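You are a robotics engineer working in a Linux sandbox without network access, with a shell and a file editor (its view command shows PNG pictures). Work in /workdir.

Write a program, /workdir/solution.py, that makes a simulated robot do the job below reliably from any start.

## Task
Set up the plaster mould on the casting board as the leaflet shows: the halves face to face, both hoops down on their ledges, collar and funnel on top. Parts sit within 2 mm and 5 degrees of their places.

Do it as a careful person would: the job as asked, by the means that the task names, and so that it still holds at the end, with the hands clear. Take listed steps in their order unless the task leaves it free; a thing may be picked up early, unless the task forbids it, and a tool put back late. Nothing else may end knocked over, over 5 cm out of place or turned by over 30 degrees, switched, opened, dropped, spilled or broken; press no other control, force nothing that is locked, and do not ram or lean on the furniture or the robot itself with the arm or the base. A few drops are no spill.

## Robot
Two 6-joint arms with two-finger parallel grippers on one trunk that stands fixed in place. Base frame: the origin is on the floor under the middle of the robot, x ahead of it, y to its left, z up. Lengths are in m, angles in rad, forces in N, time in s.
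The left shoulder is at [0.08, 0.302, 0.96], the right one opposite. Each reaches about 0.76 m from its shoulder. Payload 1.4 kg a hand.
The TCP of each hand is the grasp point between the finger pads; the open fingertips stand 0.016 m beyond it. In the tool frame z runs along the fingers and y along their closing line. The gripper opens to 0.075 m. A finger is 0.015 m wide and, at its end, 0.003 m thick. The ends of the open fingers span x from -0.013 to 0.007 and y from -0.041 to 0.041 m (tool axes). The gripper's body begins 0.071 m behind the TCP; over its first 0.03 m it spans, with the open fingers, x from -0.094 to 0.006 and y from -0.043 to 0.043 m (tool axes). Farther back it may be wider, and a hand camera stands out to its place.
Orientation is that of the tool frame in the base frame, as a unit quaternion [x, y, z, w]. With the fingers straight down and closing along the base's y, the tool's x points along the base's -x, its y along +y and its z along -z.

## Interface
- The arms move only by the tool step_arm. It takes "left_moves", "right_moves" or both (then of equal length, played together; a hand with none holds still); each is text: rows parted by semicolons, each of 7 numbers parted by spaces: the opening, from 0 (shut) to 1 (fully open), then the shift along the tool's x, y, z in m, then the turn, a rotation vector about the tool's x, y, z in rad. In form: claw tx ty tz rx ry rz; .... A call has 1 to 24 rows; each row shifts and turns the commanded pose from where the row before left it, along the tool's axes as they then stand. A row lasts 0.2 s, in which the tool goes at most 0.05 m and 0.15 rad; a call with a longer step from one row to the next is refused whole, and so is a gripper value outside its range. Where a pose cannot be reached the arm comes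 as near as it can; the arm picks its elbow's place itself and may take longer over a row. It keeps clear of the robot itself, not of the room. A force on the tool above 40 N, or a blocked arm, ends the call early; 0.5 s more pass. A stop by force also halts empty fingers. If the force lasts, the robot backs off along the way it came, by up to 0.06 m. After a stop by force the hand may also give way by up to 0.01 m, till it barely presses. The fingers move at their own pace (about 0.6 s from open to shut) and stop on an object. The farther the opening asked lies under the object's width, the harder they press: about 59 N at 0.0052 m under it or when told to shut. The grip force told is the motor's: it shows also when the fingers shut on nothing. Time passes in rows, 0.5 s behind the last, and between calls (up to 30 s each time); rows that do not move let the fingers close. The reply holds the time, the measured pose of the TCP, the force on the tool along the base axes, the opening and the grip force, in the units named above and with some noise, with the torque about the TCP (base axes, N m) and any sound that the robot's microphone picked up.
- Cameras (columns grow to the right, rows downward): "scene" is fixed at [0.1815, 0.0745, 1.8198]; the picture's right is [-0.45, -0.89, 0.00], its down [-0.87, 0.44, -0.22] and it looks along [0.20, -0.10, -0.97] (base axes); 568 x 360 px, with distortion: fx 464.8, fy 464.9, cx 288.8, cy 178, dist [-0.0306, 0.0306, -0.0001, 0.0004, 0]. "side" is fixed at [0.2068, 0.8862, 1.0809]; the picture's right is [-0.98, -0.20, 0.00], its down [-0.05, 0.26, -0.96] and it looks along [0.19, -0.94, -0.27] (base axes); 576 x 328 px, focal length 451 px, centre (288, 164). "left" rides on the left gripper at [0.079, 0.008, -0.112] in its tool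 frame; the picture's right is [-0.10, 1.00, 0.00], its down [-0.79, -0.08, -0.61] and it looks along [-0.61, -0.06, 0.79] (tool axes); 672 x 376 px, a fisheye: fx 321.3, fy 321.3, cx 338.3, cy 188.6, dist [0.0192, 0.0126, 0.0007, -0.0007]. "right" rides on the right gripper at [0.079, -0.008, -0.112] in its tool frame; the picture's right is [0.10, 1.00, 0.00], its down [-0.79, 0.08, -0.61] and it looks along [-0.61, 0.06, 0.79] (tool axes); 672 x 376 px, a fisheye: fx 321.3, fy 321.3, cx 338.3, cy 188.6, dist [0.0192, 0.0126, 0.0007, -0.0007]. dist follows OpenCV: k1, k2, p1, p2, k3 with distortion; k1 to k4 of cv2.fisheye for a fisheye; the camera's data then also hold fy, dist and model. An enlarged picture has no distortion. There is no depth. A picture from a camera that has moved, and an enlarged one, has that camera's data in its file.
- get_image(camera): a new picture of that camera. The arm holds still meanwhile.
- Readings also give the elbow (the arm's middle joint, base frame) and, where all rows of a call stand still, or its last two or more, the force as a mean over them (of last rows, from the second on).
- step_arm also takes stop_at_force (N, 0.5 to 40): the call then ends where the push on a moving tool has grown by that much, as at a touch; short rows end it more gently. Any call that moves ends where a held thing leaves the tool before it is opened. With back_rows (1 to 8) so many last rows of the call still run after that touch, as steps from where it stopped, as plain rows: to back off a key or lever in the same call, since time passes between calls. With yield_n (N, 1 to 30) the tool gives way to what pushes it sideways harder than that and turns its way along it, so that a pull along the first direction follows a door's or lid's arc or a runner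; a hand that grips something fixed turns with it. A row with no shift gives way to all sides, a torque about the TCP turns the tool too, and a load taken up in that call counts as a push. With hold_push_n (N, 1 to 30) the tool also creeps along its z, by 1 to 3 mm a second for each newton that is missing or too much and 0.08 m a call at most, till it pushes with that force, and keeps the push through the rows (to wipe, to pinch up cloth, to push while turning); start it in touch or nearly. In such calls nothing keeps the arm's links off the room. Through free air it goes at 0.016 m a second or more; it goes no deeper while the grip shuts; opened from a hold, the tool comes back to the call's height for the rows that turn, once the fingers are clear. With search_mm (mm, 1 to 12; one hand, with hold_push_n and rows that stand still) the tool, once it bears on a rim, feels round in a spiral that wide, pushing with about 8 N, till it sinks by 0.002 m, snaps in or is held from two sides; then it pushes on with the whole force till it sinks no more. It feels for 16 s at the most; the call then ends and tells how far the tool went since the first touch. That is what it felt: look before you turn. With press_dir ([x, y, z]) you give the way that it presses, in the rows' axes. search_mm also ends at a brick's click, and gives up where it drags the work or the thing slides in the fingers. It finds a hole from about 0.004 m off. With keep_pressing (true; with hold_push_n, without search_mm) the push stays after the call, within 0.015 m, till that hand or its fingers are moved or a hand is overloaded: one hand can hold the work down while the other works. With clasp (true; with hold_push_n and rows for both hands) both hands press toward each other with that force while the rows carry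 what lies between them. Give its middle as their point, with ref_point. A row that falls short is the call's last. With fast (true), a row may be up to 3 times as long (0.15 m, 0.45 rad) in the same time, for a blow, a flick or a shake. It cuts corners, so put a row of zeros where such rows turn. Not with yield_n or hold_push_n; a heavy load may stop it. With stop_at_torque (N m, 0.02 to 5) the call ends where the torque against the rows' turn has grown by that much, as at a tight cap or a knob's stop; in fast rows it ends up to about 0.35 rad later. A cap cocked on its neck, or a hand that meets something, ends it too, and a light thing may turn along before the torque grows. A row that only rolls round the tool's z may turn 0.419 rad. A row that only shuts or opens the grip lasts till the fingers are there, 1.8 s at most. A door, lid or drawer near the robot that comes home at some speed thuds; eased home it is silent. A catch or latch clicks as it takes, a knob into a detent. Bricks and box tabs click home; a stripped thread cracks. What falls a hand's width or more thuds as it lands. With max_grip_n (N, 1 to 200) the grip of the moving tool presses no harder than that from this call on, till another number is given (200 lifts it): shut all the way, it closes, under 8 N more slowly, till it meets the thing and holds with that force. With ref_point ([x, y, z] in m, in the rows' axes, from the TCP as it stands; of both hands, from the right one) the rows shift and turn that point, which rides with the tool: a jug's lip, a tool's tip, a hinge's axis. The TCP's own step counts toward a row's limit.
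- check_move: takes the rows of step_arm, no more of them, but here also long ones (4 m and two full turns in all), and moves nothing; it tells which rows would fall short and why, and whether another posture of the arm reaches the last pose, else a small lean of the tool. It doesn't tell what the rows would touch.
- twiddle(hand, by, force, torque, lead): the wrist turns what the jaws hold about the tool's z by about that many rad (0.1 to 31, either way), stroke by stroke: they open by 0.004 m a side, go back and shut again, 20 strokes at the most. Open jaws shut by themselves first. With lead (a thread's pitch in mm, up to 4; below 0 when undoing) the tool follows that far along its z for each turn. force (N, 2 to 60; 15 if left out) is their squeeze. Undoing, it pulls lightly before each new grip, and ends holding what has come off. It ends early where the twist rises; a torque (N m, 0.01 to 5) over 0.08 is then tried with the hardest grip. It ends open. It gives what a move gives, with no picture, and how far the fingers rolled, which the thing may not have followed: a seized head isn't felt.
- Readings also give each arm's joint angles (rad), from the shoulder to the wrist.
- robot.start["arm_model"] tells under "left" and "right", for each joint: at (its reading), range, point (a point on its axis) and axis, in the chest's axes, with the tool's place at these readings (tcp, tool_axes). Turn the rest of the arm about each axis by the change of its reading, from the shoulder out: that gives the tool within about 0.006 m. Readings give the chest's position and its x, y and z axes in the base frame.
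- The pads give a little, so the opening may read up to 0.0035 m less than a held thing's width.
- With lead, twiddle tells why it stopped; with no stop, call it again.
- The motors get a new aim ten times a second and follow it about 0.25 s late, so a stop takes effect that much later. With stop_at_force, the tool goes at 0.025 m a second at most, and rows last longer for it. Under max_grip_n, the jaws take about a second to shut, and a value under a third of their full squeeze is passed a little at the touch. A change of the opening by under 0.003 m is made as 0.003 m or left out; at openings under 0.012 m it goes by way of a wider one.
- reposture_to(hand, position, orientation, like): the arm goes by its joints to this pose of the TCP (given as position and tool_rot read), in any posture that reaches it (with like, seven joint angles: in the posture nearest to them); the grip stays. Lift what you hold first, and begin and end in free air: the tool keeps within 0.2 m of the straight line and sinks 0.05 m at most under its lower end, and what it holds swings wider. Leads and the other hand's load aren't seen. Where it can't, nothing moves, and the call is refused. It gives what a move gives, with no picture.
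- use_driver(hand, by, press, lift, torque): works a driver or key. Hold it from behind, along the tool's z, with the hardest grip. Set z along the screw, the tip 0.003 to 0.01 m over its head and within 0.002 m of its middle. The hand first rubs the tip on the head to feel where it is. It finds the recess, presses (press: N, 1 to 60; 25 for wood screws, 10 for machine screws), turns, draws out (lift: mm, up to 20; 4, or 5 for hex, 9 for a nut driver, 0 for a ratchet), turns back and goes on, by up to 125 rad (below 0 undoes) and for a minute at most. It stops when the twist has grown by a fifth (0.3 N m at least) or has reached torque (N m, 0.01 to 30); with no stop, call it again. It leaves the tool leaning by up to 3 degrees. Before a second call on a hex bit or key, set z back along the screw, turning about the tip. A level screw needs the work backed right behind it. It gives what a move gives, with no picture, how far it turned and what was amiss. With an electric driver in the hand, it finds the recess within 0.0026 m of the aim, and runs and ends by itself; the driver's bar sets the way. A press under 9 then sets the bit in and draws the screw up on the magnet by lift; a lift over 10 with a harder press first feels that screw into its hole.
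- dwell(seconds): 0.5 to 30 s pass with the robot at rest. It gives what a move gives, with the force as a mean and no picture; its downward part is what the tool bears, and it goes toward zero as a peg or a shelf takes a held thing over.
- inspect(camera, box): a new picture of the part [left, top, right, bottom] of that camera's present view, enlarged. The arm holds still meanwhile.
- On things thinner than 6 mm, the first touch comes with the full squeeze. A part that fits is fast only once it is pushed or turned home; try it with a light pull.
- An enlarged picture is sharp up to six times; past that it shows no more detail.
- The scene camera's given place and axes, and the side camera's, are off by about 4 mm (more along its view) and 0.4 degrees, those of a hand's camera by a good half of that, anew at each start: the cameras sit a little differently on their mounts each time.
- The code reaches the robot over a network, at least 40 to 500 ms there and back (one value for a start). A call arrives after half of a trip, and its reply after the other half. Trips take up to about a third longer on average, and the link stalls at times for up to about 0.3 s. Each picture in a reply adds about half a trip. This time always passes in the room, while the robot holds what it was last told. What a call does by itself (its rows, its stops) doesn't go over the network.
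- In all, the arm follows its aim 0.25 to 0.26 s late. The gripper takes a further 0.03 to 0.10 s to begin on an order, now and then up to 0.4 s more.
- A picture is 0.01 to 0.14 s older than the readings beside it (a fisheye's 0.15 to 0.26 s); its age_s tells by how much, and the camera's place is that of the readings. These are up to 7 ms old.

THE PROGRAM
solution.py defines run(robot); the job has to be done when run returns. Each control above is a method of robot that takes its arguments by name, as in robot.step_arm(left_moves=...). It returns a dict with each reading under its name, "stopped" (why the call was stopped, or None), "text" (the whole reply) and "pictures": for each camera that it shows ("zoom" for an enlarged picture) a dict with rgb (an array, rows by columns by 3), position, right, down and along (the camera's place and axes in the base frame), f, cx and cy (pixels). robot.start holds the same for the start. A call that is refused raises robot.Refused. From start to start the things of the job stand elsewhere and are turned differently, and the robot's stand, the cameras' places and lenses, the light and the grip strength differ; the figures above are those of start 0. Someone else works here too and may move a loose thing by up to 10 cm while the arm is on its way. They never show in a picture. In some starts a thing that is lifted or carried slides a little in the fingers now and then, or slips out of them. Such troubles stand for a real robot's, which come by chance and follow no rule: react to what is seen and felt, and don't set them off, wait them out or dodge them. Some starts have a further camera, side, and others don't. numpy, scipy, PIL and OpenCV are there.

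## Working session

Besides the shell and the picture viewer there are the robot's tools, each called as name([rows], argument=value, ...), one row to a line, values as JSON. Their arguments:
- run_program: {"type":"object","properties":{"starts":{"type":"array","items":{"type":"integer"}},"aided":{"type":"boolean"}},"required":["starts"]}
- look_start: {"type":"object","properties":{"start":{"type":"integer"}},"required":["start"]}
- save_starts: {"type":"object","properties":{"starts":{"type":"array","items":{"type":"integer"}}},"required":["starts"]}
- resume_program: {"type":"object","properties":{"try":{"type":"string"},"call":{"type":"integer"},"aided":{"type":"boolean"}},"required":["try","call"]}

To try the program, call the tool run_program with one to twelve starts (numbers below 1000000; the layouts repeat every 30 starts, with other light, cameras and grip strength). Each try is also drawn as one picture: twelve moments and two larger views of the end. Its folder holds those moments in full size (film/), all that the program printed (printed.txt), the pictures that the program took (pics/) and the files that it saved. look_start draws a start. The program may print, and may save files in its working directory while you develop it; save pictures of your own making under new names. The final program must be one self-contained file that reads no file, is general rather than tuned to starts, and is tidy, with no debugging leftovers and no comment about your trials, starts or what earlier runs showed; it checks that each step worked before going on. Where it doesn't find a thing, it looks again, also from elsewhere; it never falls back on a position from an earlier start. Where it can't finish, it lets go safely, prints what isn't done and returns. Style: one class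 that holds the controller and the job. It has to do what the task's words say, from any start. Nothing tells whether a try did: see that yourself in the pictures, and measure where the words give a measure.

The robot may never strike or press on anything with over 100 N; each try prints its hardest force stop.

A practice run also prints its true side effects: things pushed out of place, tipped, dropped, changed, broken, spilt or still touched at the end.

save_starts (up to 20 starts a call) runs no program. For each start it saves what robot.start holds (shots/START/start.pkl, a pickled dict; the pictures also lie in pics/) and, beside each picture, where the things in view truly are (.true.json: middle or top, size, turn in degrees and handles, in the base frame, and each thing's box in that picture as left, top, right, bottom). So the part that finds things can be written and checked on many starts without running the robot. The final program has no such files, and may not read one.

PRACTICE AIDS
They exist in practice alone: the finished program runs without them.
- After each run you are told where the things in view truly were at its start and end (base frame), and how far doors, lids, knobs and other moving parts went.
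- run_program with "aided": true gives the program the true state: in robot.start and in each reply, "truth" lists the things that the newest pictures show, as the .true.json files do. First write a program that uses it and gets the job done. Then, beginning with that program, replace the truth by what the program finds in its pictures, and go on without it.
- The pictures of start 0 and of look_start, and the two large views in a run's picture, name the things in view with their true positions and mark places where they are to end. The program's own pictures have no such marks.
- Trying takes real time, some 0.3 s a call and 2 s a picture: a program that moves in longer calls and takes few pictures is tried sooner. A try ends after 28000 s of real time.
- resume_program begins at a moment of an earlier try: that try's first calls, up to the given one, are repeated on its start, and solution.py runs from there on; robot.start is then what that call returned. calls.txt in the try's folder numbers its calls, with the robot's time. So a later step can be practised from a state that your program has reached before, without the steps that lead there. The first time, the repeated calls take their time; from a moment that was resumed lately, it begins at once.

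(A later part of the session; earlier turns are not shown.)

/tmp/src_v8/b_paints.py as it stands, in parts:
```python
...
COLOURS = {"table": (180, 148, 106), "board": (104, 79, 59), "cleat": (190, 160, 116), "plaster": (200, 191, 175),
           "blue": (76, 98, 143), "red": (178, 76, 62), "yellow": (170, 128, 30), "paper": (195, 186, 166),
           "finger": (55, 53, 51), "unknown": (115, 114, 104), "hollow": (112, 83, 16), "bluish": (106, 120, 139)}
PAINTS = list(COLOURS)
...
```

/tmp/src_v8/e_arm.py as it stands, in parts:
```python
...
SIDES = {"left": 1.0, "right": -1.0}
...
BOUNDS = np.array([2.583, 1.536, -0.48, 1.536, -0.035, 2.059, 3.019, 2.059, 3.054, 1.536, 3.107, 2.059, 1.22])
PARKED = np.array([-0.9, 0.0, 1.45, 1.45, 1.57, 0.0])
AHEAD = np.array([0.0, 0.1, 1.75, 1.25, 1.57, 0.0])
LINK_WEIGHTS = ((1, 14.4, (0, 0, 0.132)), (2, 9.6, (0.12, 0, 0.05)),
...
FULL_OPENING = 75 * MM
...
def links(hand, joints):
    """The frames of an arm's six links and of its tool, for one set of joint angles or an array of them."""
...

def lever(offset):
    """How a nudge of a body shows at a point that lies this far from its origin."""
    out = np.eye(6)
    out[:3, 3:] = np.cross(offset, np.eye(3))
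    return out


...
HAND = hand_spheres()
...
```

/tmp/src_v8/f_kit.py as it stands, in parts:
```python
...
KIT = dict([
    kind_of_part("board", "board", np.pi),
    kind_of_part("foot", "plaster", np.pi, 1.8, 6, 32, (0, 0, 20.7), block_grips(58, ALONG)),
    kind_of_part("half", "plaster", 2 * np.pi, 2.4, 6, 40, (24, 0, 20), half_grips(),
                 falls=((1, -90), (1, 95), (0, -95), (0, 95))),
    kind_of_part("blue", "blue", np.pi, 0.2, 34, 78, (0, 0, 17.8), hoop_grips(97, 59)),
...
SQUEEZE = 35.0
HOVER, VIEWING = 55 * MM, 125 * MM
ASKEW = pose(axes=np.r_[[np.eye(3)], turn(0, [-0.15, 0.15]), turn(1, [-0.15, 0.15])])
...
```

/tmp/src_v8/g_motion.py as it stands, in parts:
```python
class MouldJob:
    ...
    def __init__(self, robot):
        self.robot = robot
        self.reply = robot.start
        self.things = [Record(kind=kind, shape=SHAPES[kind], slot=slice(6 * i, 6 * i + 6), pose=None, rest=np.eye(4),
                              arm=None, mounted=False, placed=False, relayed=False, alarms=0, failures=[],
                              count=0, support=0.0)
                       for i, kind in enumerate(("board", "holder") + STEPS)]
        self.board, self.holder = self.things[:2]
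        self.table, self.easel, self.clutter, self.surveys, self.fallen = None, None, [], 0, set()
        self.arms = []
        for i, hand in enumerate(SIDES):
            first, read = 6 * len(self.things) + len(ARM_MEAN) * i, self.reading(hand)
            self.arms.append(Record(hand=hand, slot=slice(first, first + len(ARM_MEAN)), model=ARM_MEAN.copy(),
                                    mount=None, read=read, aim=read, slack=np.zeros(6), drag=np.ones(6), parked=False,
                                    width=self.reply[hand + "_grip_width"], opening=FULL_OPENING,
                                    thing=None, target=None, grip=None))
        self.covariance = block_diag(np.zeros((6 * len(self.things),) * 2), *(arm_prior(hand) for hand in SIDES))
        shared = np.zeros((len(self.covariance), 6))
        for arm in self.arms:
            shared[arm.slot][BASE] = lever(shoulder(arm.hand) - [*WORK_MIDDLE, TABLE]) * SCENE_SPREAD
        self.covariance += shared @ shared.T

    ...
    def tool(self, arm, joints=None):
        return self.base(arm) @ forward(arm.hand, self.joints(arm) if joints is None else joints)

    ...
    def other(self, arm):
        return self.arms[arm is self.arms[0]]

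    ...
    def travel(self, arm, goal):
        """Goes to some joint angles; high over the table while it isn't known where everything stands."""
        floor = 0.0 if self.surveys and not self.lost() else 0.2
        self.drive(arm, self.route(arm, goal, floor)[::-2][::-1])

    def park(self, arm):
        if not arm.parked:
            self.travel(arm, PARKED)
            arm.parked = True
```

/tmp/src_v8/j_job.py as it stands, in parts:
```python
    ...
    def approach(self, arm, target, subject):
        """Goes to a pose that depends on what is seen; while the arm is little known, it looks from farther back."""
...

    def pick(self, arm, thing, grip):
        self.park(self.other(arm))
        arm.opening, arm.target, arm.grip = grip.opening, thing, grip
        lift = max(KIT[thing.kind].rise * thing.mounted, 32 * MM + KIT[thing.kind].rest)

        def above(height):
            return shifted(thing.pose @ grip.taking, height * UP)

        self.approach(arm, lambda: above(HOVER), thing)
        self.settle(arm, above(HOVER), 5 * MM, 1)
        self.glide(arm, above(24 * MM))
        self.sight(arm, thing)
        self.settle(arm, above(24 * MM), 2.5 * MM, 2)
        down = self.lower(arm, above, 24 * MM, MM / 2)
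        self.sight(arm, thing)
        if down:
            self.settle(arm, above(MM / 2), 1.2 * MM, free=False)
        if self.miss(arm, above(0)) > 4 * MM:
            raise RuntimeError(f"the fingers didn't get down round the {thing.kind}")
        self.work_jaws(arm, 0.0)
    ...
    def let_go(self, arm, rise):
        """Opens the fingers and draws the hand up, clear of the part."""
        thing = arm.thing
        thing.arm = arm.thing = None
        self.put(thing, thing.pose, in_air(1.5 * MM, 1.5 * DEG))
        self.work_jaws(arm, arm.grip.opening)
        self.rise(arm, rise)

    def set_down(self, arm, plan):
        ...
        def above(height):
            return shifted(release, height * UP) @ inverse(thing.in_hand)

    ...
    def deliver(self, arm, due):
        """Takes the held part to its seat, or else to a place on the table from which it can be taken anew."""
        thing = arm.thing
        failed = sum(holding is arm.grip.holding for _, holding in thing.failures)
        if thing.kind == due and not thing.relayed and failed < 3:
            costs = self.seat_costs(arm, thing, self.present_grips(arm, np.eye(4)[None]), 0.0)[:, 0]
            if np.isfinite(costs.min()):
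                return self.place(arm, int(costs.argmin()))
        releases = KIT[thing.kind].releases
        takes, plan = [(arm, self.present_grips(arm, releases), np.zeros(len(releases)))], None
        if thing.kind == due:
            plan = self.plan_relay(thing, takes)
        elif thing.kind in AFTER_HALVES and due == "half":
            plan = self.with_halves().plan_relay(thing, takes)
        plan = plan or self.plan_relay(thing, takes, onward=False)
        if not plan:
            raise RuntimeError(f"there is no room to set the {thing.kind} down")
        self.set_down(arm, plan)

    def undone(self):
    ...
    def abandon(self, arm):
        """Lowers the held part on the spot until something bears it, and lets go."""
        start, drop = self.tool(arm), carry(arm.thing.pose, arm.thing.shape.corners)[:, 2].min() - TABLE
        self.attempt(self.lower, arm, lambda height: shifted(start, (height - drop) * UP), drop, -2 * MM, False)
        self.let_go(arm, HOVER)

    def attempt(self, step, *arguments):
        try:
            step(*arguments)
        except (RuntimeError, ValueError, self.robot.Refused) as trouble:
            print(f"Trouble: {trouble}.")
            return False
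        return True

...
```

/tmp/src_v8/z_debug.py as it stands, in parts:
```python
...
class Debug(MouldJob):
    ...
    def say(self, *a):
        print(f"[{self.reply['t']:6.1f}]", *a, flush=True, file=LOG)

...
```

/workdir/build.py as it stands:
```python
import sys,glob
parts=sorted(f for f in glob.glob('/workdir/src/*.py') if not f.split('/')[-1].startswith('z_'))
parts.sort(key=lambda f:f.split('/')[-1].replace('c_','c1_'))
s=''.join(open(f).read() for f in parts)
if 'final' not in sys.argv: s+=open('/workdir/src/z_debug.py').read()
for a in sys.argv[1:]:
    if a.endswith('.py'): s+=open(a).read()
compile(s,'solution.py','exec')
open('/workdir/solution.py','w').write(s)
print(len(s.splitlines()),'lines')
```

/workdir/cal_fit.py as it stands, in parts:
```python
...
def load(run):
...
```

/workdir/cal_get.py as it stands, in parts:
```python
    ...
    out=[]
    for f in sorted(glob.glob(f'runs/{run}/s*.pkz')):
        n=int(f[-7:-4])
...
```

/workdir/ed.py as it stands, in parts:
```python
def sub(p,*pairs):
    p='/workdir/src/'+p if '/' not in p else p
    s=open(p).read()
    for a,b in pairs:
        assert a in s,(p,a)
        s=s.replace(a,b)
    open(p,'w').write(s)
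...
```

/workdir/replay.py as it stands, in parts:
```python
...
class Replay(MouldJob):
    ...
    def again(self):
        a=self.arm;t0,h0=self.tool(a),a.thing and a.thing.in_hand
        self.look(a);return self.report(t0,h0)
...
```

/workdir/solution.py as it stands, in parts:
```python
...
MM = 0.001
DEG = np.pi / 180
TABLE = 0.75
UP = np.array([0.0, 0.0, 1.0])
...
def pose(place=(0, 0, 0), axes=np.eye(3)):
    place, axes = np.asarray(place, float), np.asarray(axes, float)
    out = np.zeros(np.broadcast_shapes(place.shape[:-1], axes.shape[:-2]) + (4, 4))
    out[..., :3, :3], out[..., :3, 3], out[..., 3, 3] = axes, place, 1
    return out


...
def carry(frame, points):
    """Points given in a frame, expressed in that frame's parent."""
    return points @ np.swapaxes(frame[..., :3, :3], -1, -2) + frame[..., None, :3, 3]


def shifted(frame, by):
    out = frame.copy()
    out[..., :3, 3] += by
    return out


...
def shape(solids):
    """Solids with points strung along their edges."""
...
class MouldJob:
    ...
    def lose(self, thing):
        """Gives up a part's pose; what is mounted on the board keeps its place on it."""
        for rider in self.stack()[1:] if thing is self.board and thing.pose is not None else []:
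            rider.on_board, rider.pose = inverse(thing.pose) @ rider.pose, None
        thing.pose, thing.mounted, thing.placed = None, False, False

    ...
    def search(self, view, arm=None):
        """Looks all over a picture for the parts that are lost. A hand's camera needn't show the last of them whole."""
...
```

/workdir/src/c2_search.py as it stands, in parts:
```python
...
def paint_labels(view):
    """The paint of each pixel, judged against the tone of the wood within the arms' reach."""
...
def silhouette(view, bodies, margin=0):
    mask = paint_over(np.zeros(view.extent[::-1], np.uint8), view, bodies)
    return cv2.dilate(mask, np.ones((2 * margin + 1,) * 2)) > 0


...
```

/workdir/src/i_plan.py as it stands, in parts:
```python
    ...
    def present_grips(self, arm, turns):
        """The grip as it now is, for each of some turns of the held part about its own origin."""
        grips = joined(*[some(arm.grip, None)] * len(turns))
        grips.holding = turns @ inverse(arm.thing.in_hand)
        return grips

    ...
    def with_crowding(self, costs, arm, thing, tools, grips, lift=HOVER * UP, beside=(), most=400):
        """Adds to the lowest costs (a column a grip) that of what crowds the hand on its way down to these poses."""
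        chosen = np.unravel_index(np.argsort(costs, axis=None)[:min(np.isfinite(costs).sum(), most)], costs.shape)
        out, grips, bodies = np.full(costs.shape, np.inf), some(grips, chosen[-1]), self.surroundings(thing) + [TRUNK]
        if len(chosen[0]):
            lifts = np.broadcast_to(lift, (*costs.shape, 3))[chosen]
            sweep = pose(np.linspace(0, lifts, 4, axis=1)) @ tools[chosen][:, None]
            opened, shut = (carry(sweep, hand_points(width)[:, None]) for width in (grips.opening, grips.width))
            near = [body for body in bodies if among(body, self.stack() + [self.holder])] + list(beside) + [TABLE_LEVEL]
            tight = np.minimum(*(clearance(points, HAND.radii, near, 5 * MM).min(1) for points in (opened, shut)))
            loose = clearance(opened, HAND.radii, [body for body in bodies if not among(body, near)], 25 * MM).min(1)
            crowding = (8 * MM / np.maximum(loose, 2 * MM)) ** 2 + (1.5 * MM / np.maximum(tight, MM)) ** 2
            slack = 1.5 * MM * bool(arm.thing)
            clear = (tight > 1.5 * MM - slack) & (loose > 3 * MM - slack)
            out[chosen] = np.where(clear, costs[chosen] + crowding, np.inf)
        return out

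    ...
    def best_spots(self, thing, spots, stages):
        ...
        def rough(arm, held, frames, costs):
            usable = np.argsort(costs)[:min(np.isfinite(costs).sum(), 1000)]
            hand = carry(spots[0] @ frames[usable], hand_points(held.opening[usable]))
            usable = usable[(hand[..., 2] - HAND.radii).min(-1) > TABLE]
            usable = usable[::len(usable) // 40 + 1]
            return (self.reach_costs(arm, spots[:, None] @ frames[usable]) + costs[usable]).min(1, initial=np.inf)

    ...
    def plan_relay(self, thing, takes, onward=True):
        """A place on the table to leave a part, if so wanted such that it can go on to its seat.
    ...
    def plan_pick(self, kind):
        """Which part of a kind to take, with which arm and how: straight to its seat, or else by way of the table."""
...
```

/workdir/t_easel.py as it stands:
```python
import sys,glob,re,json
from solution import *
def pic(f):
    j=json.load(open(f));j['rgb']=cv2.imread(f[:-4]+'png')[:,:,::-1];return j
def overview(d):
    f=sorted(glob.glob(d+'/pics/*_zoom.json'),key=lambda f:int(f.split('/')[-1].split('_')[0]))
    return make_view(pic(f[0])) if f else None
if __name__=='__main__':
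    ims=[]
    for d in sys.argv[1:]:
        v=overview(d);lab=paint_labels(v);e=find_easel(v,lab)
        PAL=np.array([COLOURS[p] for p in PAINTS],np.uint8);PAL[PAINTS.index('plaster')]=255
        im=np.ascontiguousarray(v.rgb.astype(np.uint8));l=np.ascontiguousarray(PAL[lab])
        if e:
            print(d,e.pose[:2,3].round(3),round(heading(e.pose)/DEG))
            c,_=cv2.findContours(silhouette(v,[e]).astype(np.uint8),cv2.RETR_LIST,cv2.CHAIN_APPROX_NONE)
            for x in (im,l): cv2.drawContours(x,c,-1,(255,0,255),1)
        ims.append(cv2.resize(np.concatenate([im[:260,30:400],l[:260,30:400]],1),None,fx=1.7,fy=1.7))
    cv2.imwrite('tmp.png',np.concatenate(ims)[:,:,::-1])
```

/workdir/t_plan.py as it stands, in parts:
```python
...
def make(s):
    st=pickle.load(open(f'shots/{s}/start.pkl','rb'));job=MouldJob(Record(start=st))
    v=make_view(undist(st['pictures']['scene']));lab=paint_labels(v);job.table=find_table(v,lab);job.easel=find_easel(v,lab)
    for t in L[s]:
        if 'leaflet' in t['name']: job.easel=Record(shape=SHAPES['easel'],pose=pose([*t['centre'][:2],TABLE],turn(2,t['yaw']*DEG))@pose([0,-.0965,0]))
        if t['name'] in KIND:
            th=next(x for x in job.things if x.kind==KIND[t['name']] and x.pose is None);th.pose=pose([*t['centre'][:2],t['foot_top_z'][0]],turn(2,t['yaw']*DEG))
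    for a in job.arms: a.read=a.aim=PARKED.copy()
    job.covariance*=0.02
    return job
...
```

View /workdir/tmp.png

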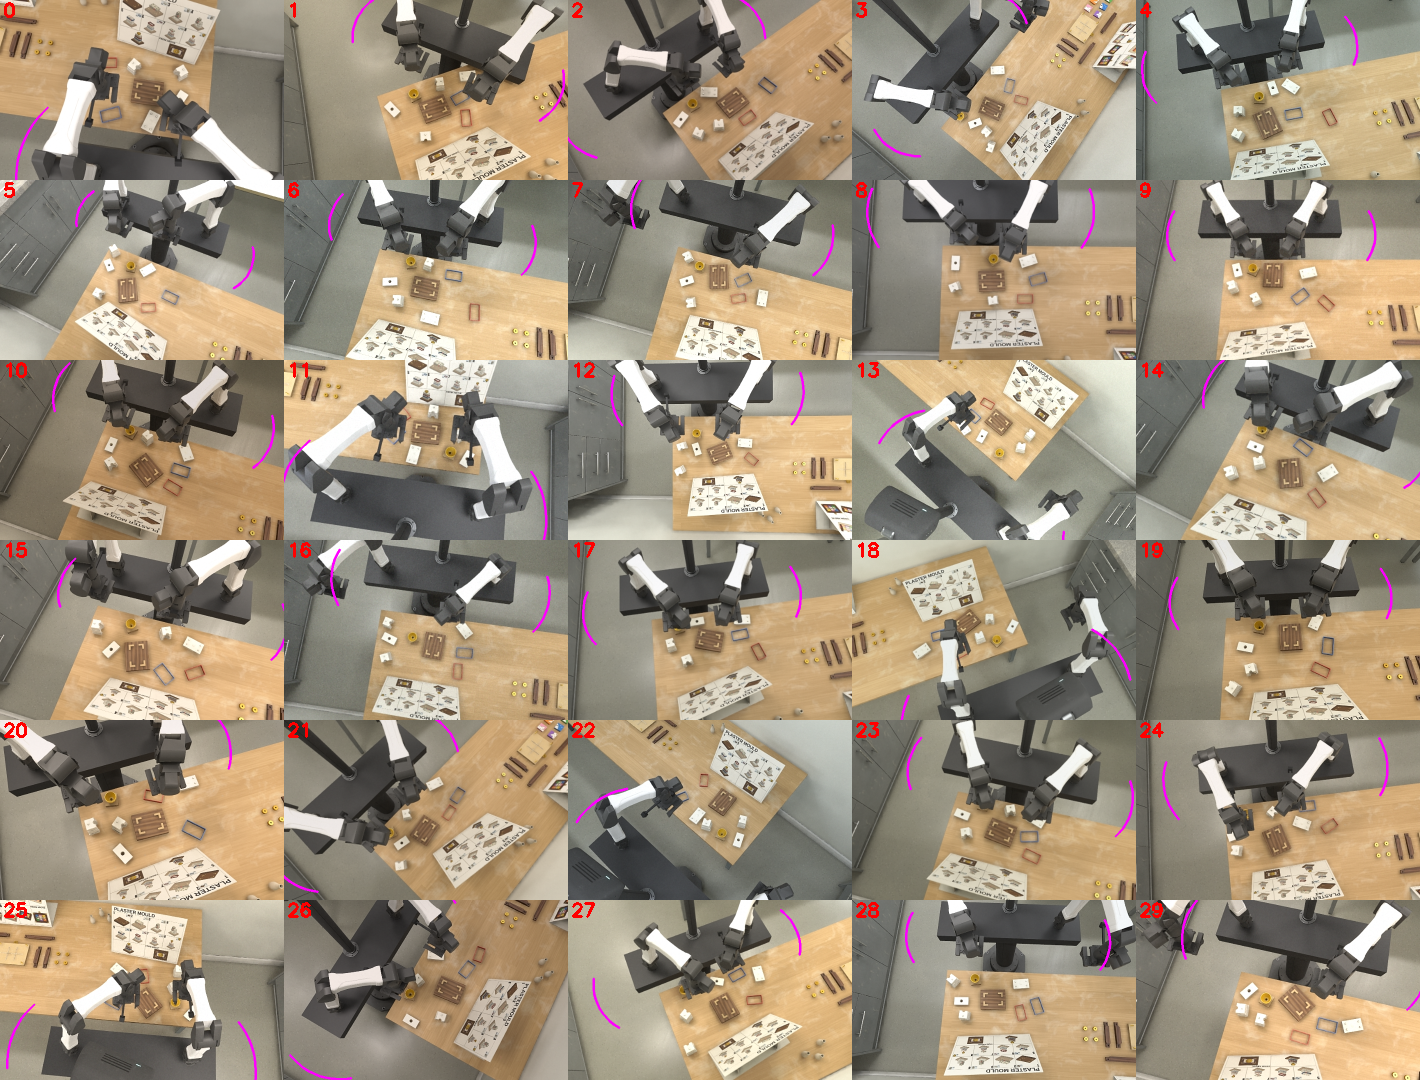

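```bash
cd /workdir; cp -r src /tmp/src_v9; grep -n "PARKED" *.py exp/*.py src/z_debug.py | grep -v solution.py | cut -c1-140; python3 - <<'E'
from ed import *
sub('e_arm.py',
("PARKED = np.array([-0.9, 0.0, 1.45, 1.45, 1.57, 0.0])\n","PARKINGS = np.array([[swing, 0.0, 1.45, 1.45, 1.57, 0.0] for swing in (-0.9, -1.3, -1.7)])\n"),
("""def lever(offset):""",'''def parking(hand, eye):
    """The posture in which an arm waits aside: swung out only as far as it takes to clear a camera's view."""
    sights = np.linspace(eye, np.mgrid[0.25:0.7:0.05, -0.3:0.5:0.05, TABLE:TABLE + 1].reshape(3, -1).T, 40)
    corners = np.array(links(hand, PARKINGS)[1:])[..., :3, 3]
    arm = np.concatenate(np.linspace(corners[:-1], corners[1:], 6))
    hidden = (np.linalg.norm(sights[:, :, None, None] - arm, axis=-1).min((0, 2)) < 65 * MM).mean(0)
    return PARKINGS[np.argmin(hidden - 0.08 * PARKINGS[:, 0])]


def lever(offset):'''))
sub('g_motion.py',
("""                                    width=self.reply[hand + "_grip_width"], opening=FULL_OPENING,
""","""                                    parking=parking(hand, robot.start["pictures"]["scene"]["position"]),
                                    width=self.reply[hand + "_grip_width"], opening=FULL_OPENING,
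"""),
("self.travel(arm, PARKED)","self.travel(arm, arm.parking)"))
sub('f_kit.py',("HOVER, VIEWING = 55 * MM, 125 * MM","HOVER, VIEWING, DROP = 55 * MM, 125 * MM, 3 * MM"))
sub('i_plan.py',
("""        \"\"\"Adds to the lowest costs (a column a grip) that of what crowds the hand on its way down to these poses.\"\"\"
""","""        \"\"\"Adds to the lowest costs (a column a grip) that of what crowds the hand on its way down to these poses.

        A hand that already holds the part may stop a little short and let it drop.
        \"\"\"
"""),
("""            lifts = np.broadcast_to(lift, (*costs.shape, 3))[chosen]
            sweep = pose(np.linspace(0, lifts, 4, axis=1)) @ tools[chosen][:, None]
""","""            lifts, holding = np.broadcast_to(lift, (*costs.shape, 3))[chosen], bool(arm.thing)
            sweep = pose(np.linspace(holding * DROP * UP, lifts, 4, axis=1)) @ tools[chosen][:, None]
"""),
("slack = 1.5 * MM * bool(arm.thing)","slack = 1.5 * MM * holding"),
("usable = usable[(hand[..., 2] - HAND.radii).min(-1) > TABLE]","usable = usable[(hand[..., 2] - HAND.radii).min(-1) > TABLE - DROP * bool(arm.thing)]"))
sub('j_job.py',
("""    def pick(self, arm, thing, grip):
        self.park(self.other(arm))
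        arm.opening, arm.target, arm.grip = grip.opening, thing, grip
        lift = max(KIT[thing.kind].rise * thing.mounted, 32 * MM + KIT[thing.kind].rest)
""","""    def pick(self, arm, thing, grip):
        \"\"\"Takes a part up. An arm's first visit only shows how far its joints are off, so the plan is made anew.\"\"\"
        self.park(self.other(arm))
        arm.opening, arm.target, arm.grip = grip.opening, thing, grip
        lift, known = max(KIT[thing.kind].rise * thing.mounted, 32 * MM + KIT[thing.kind].rest), arm.mount is not None
"""),
("""        self.approach(arm, lambda: above(HOVER), thing)
""","""        self.approach(arm, lambda: above(HOVER), thing)
        if not known:
            return
"""),
("""        if not plan:
            raise RuntimeError(f"there is no room to set the {thing.kind} down")
        self.set_down(arm, plan)
""","""        if plan:
            self.set_down(arm, plan)
        elif failed < 2:
            raise RuntimeError(f"there is no room to set the {thing.kind} down")
        else:
            self.abandon(arm)
"""),
("""        start, drop = self.tool(arm), carry(arm.thing.pose, arm.thing.shape.corners)[:, 2].min() - TABLE
        self.attempt(self.lower, arm, lambda height: shifted(start, (height - drop) * UP), drop, -2 * MM, False)
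        self.let_go(arm, HOVER)
""","""        thing, start = arm.thing, self.tool(arm)
        drop = carry(thing.pose, thing.shape.corners)[:, 2].min() - TABLE
        self.attempt(self.lower, arm, lambda height: shifted(start, (height - drop) * UP), drop, -2 * MM, False)
        self.attempt(self.let_go, arm, HOVER)
        self.fallen.add(thing.kind)
        self.lose(thing)
"""))
E
sed -i 's/PARKED.copy()/a.parking.copy()/' t_plan.py; python3 build.py final; cat > t_tmp.py <<'E'
import glob,json,re
from solution import *
S={}
for f in glob.glob('runs/*_start*/pics/000_scene.json')+glob.glob('shots/*/pics/*scene.json'):
    s=int(re.search(r'(?:start|shots/)(\d+)',f)[1]);S[s]=json.load(open(f))['position']
for s,e in sorted(S.items()):
    p=[parking(h,e)[0] for h in SIDES]
    if min(p)<-1: print(s,np.round(e,2),p)
from replay import *
j=Replay('042_start138',14);j.again();a=j.arm;t=a.thing
r=KIT['foot'].releases;p=j.plan_relay(t,[(a,j.present_grips(a,r),np.zeros(len(r)))]);print(p.cost,p.spot[:2,3])
j=Replay('042_start138',10);j.again();j.fallen=set();p=j.plan_pick('foot');print(p.cost,p.arm.hand,p.spot,p.grip.holding[:3,3],np.arcsin(-p.grip.holding[2,0])/DEG)
E
python3 t_tmp.py; grep -n "def pick" -A14 src/z_debug.py
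```

```text
t_plan.py:15:    for a in job.arms: a.read=a.aim=PARKED.copy()
exp/survey.py:6:        self.park(arm) if False else self.play(arm, list(np.linspace(arm.aim, PARKED, 12)[1:]))
1948 lines
128 [0.07 0.4  2.02] [np.float64(-1.3), np.float64(-0.9)]
137 [ 0.24 -0.66  1.35] [np.float64(-0.9), np.float64(-1.3)]
1017 [ 0.05 -0.99  1.61] [np.float64(-0.9), np.float64(-1.7)]
1607 [ 0.27 -0.97  1.51] [np.float64(-0.9), np.float64(-1.3)]
14.7043133565537 [0.5  0.45]
6.7824817335255245 left None [0.01 0.   0.02] 42.0
121:    def pick(self, arm, thing, grip):
122-        super().pick(arm, thing, grip)
123-        self.say(f" picked width {arm.width/MM:.1f} force {self.reply[arm.hand + '_grip_force']} in-hand off", gap(inverse(grip.holding), thing.in_hand) / UN)
124-
125-    def place(self, arm, index):
126-        self.say(" PLACE", arm.thing.kind, index)
127-        super().place(arm, index)
128-
129-    def set_down(self, arm, plan):
130-        spot = plan.spot
131-        self.say(" SET DOWN", arm.thing.kind, spot[:2, 3].round(3).tolist(), round(heading(spot) / DEG))
132-        super().set_down(arm, plan)
133-
134-    def check_seat(self, thing, arms=()):
135-        seat = min(self.seats(thing.kind), key=lambda seat: size(gap(seat, thing.pose) * MISS_WEIGHTS))
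```

```bash
cd /workdir; python3 - <<'E'
from ed import *
sub('z_debug.py',("""        self.say(f" picked width""","""        if arm.thing: self.say(f" picked width"""))
E
python3 build.py
```

```text
2114 lines
```

run_program(starts=[137])

```text
start 137: the program ran to its end; ended at 539 s after 319 calls; force stops 0; side effects: none; picture: runs/047_start137/film.png
truly, at the start (base frame, m): casting board middle [0.375, 0.049, 0.763], turned -109.0 degrees; plaster mould foot middle [0.277, 0.257, 0.763], turned -97.0 degrees; plaster mould half middle [0.482, -0.091, 0.793], turned -167.0 degrees; plaster mould half middle [0.381, -0.172, 0.793], turned -80.0 degrees; blue mould hoop middle [0.367, 0.23, 0.757], turned -86.0 degrees; red mould hoop middle [0.482, 0.314, 0.757], turned -164.0 degrees; plaster mould collar middle [0.25, -0.009, 0.76], turned -87.0 degrees; yellow funnel middle [0.277, -0.12, 0.781], turned -78.0 degrees; funnel holder middle [0.277, -0.12, 0.76], turned -78.0 degrees; plaster mould leaflet middle [0.704, 0.062, 0.883], turned -75.0 degrees; brass thumb nut middle [0.52, 0.567, 0.757], turned 90.0 degrees
truly, at the end (base frame, m): casting board middle [0.375, 0.049, 0.763], turned -109.0 degrees; plaster mould foot middle [0.374, 0.049, 0.783], turned 71.0 degrees; plaster mould half middle [0.382, 0.072, 0.833], turned 71.0 degrees; plaster mould half middle [0.367, 0.025, 0.833], turned -109.0 degrees; blue mould hoop middle [0.375, 0.048, 0.815], turned -108.0 degrees; red mould hoop middle [0.375, 0.048, 0.849], turned 71.0 degrees; plaster mould collar middle [0.375, 0.048, 0.88], turned -108.0 degrees; yellow funnel middle [0.375, 0.049, 0.9], turned -42.0 degrees; brass thumb nut middle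 [0.52, 0.567, 0.757], turned 90.0 degrees
Trouble: the blue caught on its way down.
The mould is set up.
```

run_program(starts=[138,1017,1607,1487])

```text
start 138: the program ran to its end; ended at 816 s after 554 calls; force stops 0; side effects: none; picture: runs/048_start138/film.png
truly, at the start (base frame, m): casting board middle [0.606, 0.141, 0.763], turned -70.0 degrees; plaster mould foot middle [0.517, 0.457, 0.763], turned -73.0 degrees; plaster mould half middle [0.468, 0.094, 0.793], turned -179.0 degrees; plaster mould half middle [0.566, -0.004, 0.793], turned -19.0 degrees; blue mould hoop middle [0.583, 0.331, 0.757], turned -93.0 degrees; red mould hoop middle [0.425, 0.24, 0.757], turned 99.0 degrees; plaster mould collar middle [0.476, -0.127, 0.76], turned 131.0 degrees; yellow funnel middle [0.418, 0.001, 0.781], turned -64.0 degrees; funnel holder middle [0.418, 0.001, 0.76], turned -64.0 degrees
truly, at the end (base frame, m): casting board middle [0.606, 0.141, 0.763], turned -70.0 degrees; plaster mould foot middle [0.606, 0.14, 0.783], turned 111.0 degrees; plaster mould half middle [0.597, 0.162, 0.833], turned 111.0 degrees; plaster mould half middle [0.614, 0.117, 0.833], turned -69.0 degrees; blue mould hoop middle [0.606, 0.14, 0.815], turned 111.0 degrees; red mould hoop middle [0.606, 0.14, 0.849], turned 111.0 degrees; plaster mould collar middle [0.605, 0.14, 0.88], turned 111.0 degrees; yellow funnel middle [0.605, 0.14, 0.9], turned -68.0 degrees
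Trouble: the left arm stopped short: stopped in row 7 (left hand): the held thing left the tool; the commanded pose is now the measured one.
Trouble: the red caught on its way down.
Trouble: the red caught on its way down.
Trouble: the red caught on its way down.
Trouble: the collar couldn't be lined up.
Trouble: the collar didn't go home.
The mould is set up.

start 1017: the program ran to its end; ended at 572 s after 349 calls; force stops 0; side effects: none; picture: runs/048_start1017/film.png
truly, at the start (base frame, m): casting board middle [0.434, -0.004, 0.763], turned 5.0 degrees; plaster mould foot middle [0.322, 0.275, 0.763], turned -13.0 degrees; plaster mould half middle [0.4, -0.231, 0.793], turned -60.0 degrees; plaster mould half middle [0.577, -0.276, 0.793], turned 3.0 degrees; blue mould hoop middle [0.273, 0.154, 0.757], turned -83.0 degrees; red mould hoop middle [0.461, 0.178, 0.757], turned 71.0 degrees; plaster mould collar middle [0.266, 0.02, 0.76], turned 57.0 degrees; yellow funnel middle [0.252, -0.183, 0.781], turned -89.0 degrees; funnel holder middle [0.252, -0.183, 0.76], turned -89.0 degrees; plaster mould leaflet middle [0.694, 0.027, 0.883], turned -83.0 degrees
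truly, at the end (base frame, m): casting board middle [0.434, -0.004, 0.763], turned 5.0 degrees; plaster mould foot middle [0.434, -0.005, 0.783], turned 4.0 degrees; plaster mould half middle [0.458, -0.002, 0.833], turned 4.0 degrees; plaster mould half middle [0.41, -0.006, 0.833], turned -176.0 degrees; blue mould hoop middle [0.433, -0.004, 0.815], turned -175.0 degrees; red mould hoop middle [0.433, -0.004, 0.849], turned 4.0 degrees; plaster mould collar middle [0.434, -0.005, 0.88], turned -176.0 degrees; yellow funnel middle [0.434, -0.005, 0.9], turned -150.0 degrees; brass thumb nut middle [0.52, 0.517, 0.757], turned 90.0 degrees
The mould is set up.

start 1607: the program ran to its end; ended at 546 s after 341 calls; force stops 0; side effects: none; picture: runs/048_start1607/film.png
truly, at the start (base frame, m): casting board middle [0.375, 0.048, 0.763], turned -109.0 degrees; plaster mould foot middle [0.277, 0.257, 0.763], turned -97.0 degrees; plaster mould half middle [0.482, -0.092, 0.793], turned -167.0 degrees; plaster mould half middle [0.381, -0.172, 0.793], turned -81.0 degrees; blue mould hoop middle [0.367, 0.229, 0.757], turned -86.0 degrees; red mould hoop middle [0.482, 0.314, 0.757], turned -164.0 degrees; plaster mould collar middle [0.25, -0.009, 0.76], turned -88.0 degrees; yellow funnel middle [0.277, -0.12, 0.781], turned -78.0 degrees; funnel holder middle [0.277, -0.12, 0.76], turned -78.0 degrees; plaster mould leaflet middle [0.704, 0.061, 0.883], turned -75.0 degrees
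truly, at the end (base frame, m): casting board middle [0.375, 0.048, 0.763], turned -109.0 degrees; plaster mould foot middle [0.374, 0.048, 0.783], turned 71.0 degrees; plaster mould half middle [0.382, 0.071, 0.833], turned 71.0 degrees; plaster mould half middle [0.367, 0.026, 0.833], turned -109.0 degrees; blue mould hoop middle [0.375, 0.049, 0.815], turned 71.0 degrees; red mould hoop middle [0.375, 0.049, 0.849], turned 71.0 degrees; plaster mould collar middle [0.375, 0.048, 0.88], turned -109.0 degrees; yellow funnel middle [0.375, 0.048, 0.9], turned -39.0 degrees; brass thumb nut middle [0.52, 0.567, 0.757], turned 90.0 degrees
Trouble: the half isn't where it was.
Trouble: the red isn't where it was.
Trouble: the funnel caught on its way down.
The mould is set up.

start 1487: the program ran to its end; ended at 528 s after 294 calls; force stops 0; side effects: none; picture: runs/048_start1487/film.png
truly, at the start (base frame, m): casting board middle [0.375, 0.048, 0.763], turned -109.0 degrees; plaster mould foot middle [0.277, 0.257, 0.763], turned -97.0 degrees; plaster mould half middle [0.482, -0.092, 0.793], turned -167.0 degrees; plaster mould half middle [0.381, -0.172, 0.793], turned -81.0 degrees; blue mould hoop middle [0.367, 0.229, 0.757], turned -86.0 degrees; red mould hoop middle [0.482, 0.314, 0.757], turned -164.0 degrees; plaster mould collar middle [0.25, -0.009, 0.76], turned -88.0 degrees; yellow funnel middle [0.277, -0.12, 0.781], turned -78.0 degrees; funnel holder middle [0.277, -0.12, 0.76], turned -78.0 degrees; plaster mould leaflet middle [0.704, 0.061, 0.883], turned -75.0 degrees
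truly, at the end (base frame, m): casting board middle [0.375, 0.048, 0.763], turned -109.0 degrees; plaster mould foot middle [0.375, 0.048, 0.783], turned 71.0 degrees; plaster mould half middle [0.382, 0.07, 0.833], turned 71.0 degrees; plaster mould half middle [0.367, 0.025, 0.833], turned -109.0 degrees; blue mould hoop middle [0.375, 0.048, 0.815], turned -109.0 degrees; red mould hoop middle [0.374, 0.048, 0.849], turned 71.0 degrees; plaster mould collar middle [0.374, 0.048, 0.88], turned -109.0 degrees; yellow funnel middle [0.375, 0.048, 0.9], turned -52.0 degrees; brass thumb nut middle [0.52, 0.567, 0.757], turned 90.0 degrees
Trouble: the red isn't where it was.
The mould is set up.
```

```bash
cd /workdir; for r in runs/047_start137 runs/048_*; do echo $r; grep -A1 SURVEY $r/log.txt | cut -c1-260 | head -6; done
```

```text
runs/047_start137
[  11.8] SURVEY 9 easel (array([0.61, 0.03]), -76) clutter [[0.64, -0.29]]
[  11.8]     board 0.375 0.040 71; holder 0.278 -0.128 7; foot 0.278 0.248 83; half 0.381 -0.179 -81; half 0.481 -0.100 -168; blue 0.367 0.220 94; red 0.481 0.304 15; collar 0.251 -0.017 92; funnel 0.278 -0.128 7
runs/048_start1017
[  12.9] SURVEY 9 easel (array([0.59, 0.02]), -83) clutter [[0.31, -0.33]]
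[  12.9]     board 0.421 0.001 5; holder 0.241 -0.180 5; foot 0.308 0.282 167; half 0.566 -0.271 4; half 0.390 -0.227 -59; blue 0.259 0.160 97; red 0.447 0.184 72; collar 0.253 0.025 57; funnel 0.241 -0.180 5
runs/048_start138
[   9.7] SURVEY 9 easel (array([0.71, 0.19]), -88) clutter []
[   9.7]     board 0.600 0.135 110; holder 0.414 -0.003 0; foot 0.511 0.449 107; half 0.561 -0.009 -18; half 0.463 0.089 -179; blue 0.577 0.324 87; red 0.420 0.234 99; collar 0.472 -0.131 132; funnel 0.414 -0.003 0
--
[  77.0] SURVEY 24 easel (array([0.71, 0.19]), -88) clutter []
[  77.0]     board 0.600 0.135 110; holder 0.414 -0.003 9; foot 0.487 0.481 98; half 0.561 -0.009 -18; half 0.463 0.089 -179; blue 0.577 0.324 87; red 0.420 0.234 99; collar 0.472 -0.131 132; funnel 0.414 -0.003 9
runs/048_start1487
[   9.7] SURVEY 9 easel (array([0.61, 0.03]), -75) clutter [[0.83, 0.01]]
[   9.7]     board 0.376 0.040 72; holder 0.278 -0.130 1; foot 0.277 0.248 84; half 0.382 -0.182 -80; half 0.483 -0.100 -167; blue 0.367 0.221 94; red 0.482 0.306 16; collar 0.251 -0.019 93; funnel 0.278 -0.130 1
runs/048_start1607
[  11.1] SURVEY 5 easel (array([0.6 , 0.02]), -75) clutter [[0.57, -0.29]]
[  11.1]     board 0.368 0.032 71; holder 0.272 -0.133 13; foot 0.272 0.237 83; half 0.474 -0.106 -169; half 0.374 -0.184 -81; blue 0.360 0.210 94; red 0.474 0.291 15; collar 0.245 -0.024 92; funnel 0.272 -0.133 13
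--
[ 200.9] SURVEY 30 easel (array([0.6 , 0.03]), -76) clutter [[0.58, -0.29]]
[ 200.9]     board 0.369 0.033 71; holder 0.272 -0.132 14; foot 0.368 0.032 -109; half 0.384 -0.113 -171; half 0.361 0.009 -109; blue 0.360 0.207 95; red 0.475 0.290 15; collar 0.245 -0.024 92; funnel 0.272 -0.132 14
--
```

```bash
cd /workdir; cat > t_clut.py <<'E'
import sys
from replay import *
from t_easel import overview
ims=[]
for run in sys.argv[1:]:
    n=int(sorted(glob.glob(f'runs/{run}/s*.pkz'))[0][-7:-4]);j=Replay(run,n);v=overview('runs/'+run)
    PAL=np.array([COLOURS[p] for p in PAINTS],np.uint8);PAL[PAINTS.index('plaster')]=255
    im=np.ascontiguousarray(v.rgb.astype(np.uint8));l=np.ascontiguousarray(PAL[paint_labels(v)])
    for b,col in [(j.table,(0,255,0))]+[(c,(255,0,255)) for c in j.clutter]:
        c,_=cv2.findContours(silhouette(v,[b]).astype(np.uint8),cv2.RETR_LIST,cv2.CHAIN_APPROX_NONE)
        for x in (im,l): cv2.drawContours(x,c,-1,col,1)
    ims.append(cv2.resize(np.concatenate([im,l],1),(1200,380)))
cv2.imwrite('tmp.png',np.concatenate(ims)[:,:,::-1])
E
python3 build.py final; python3 t_clut.py 047_start137 048_start1017 048_start1607
```

```text
1948 lines
```

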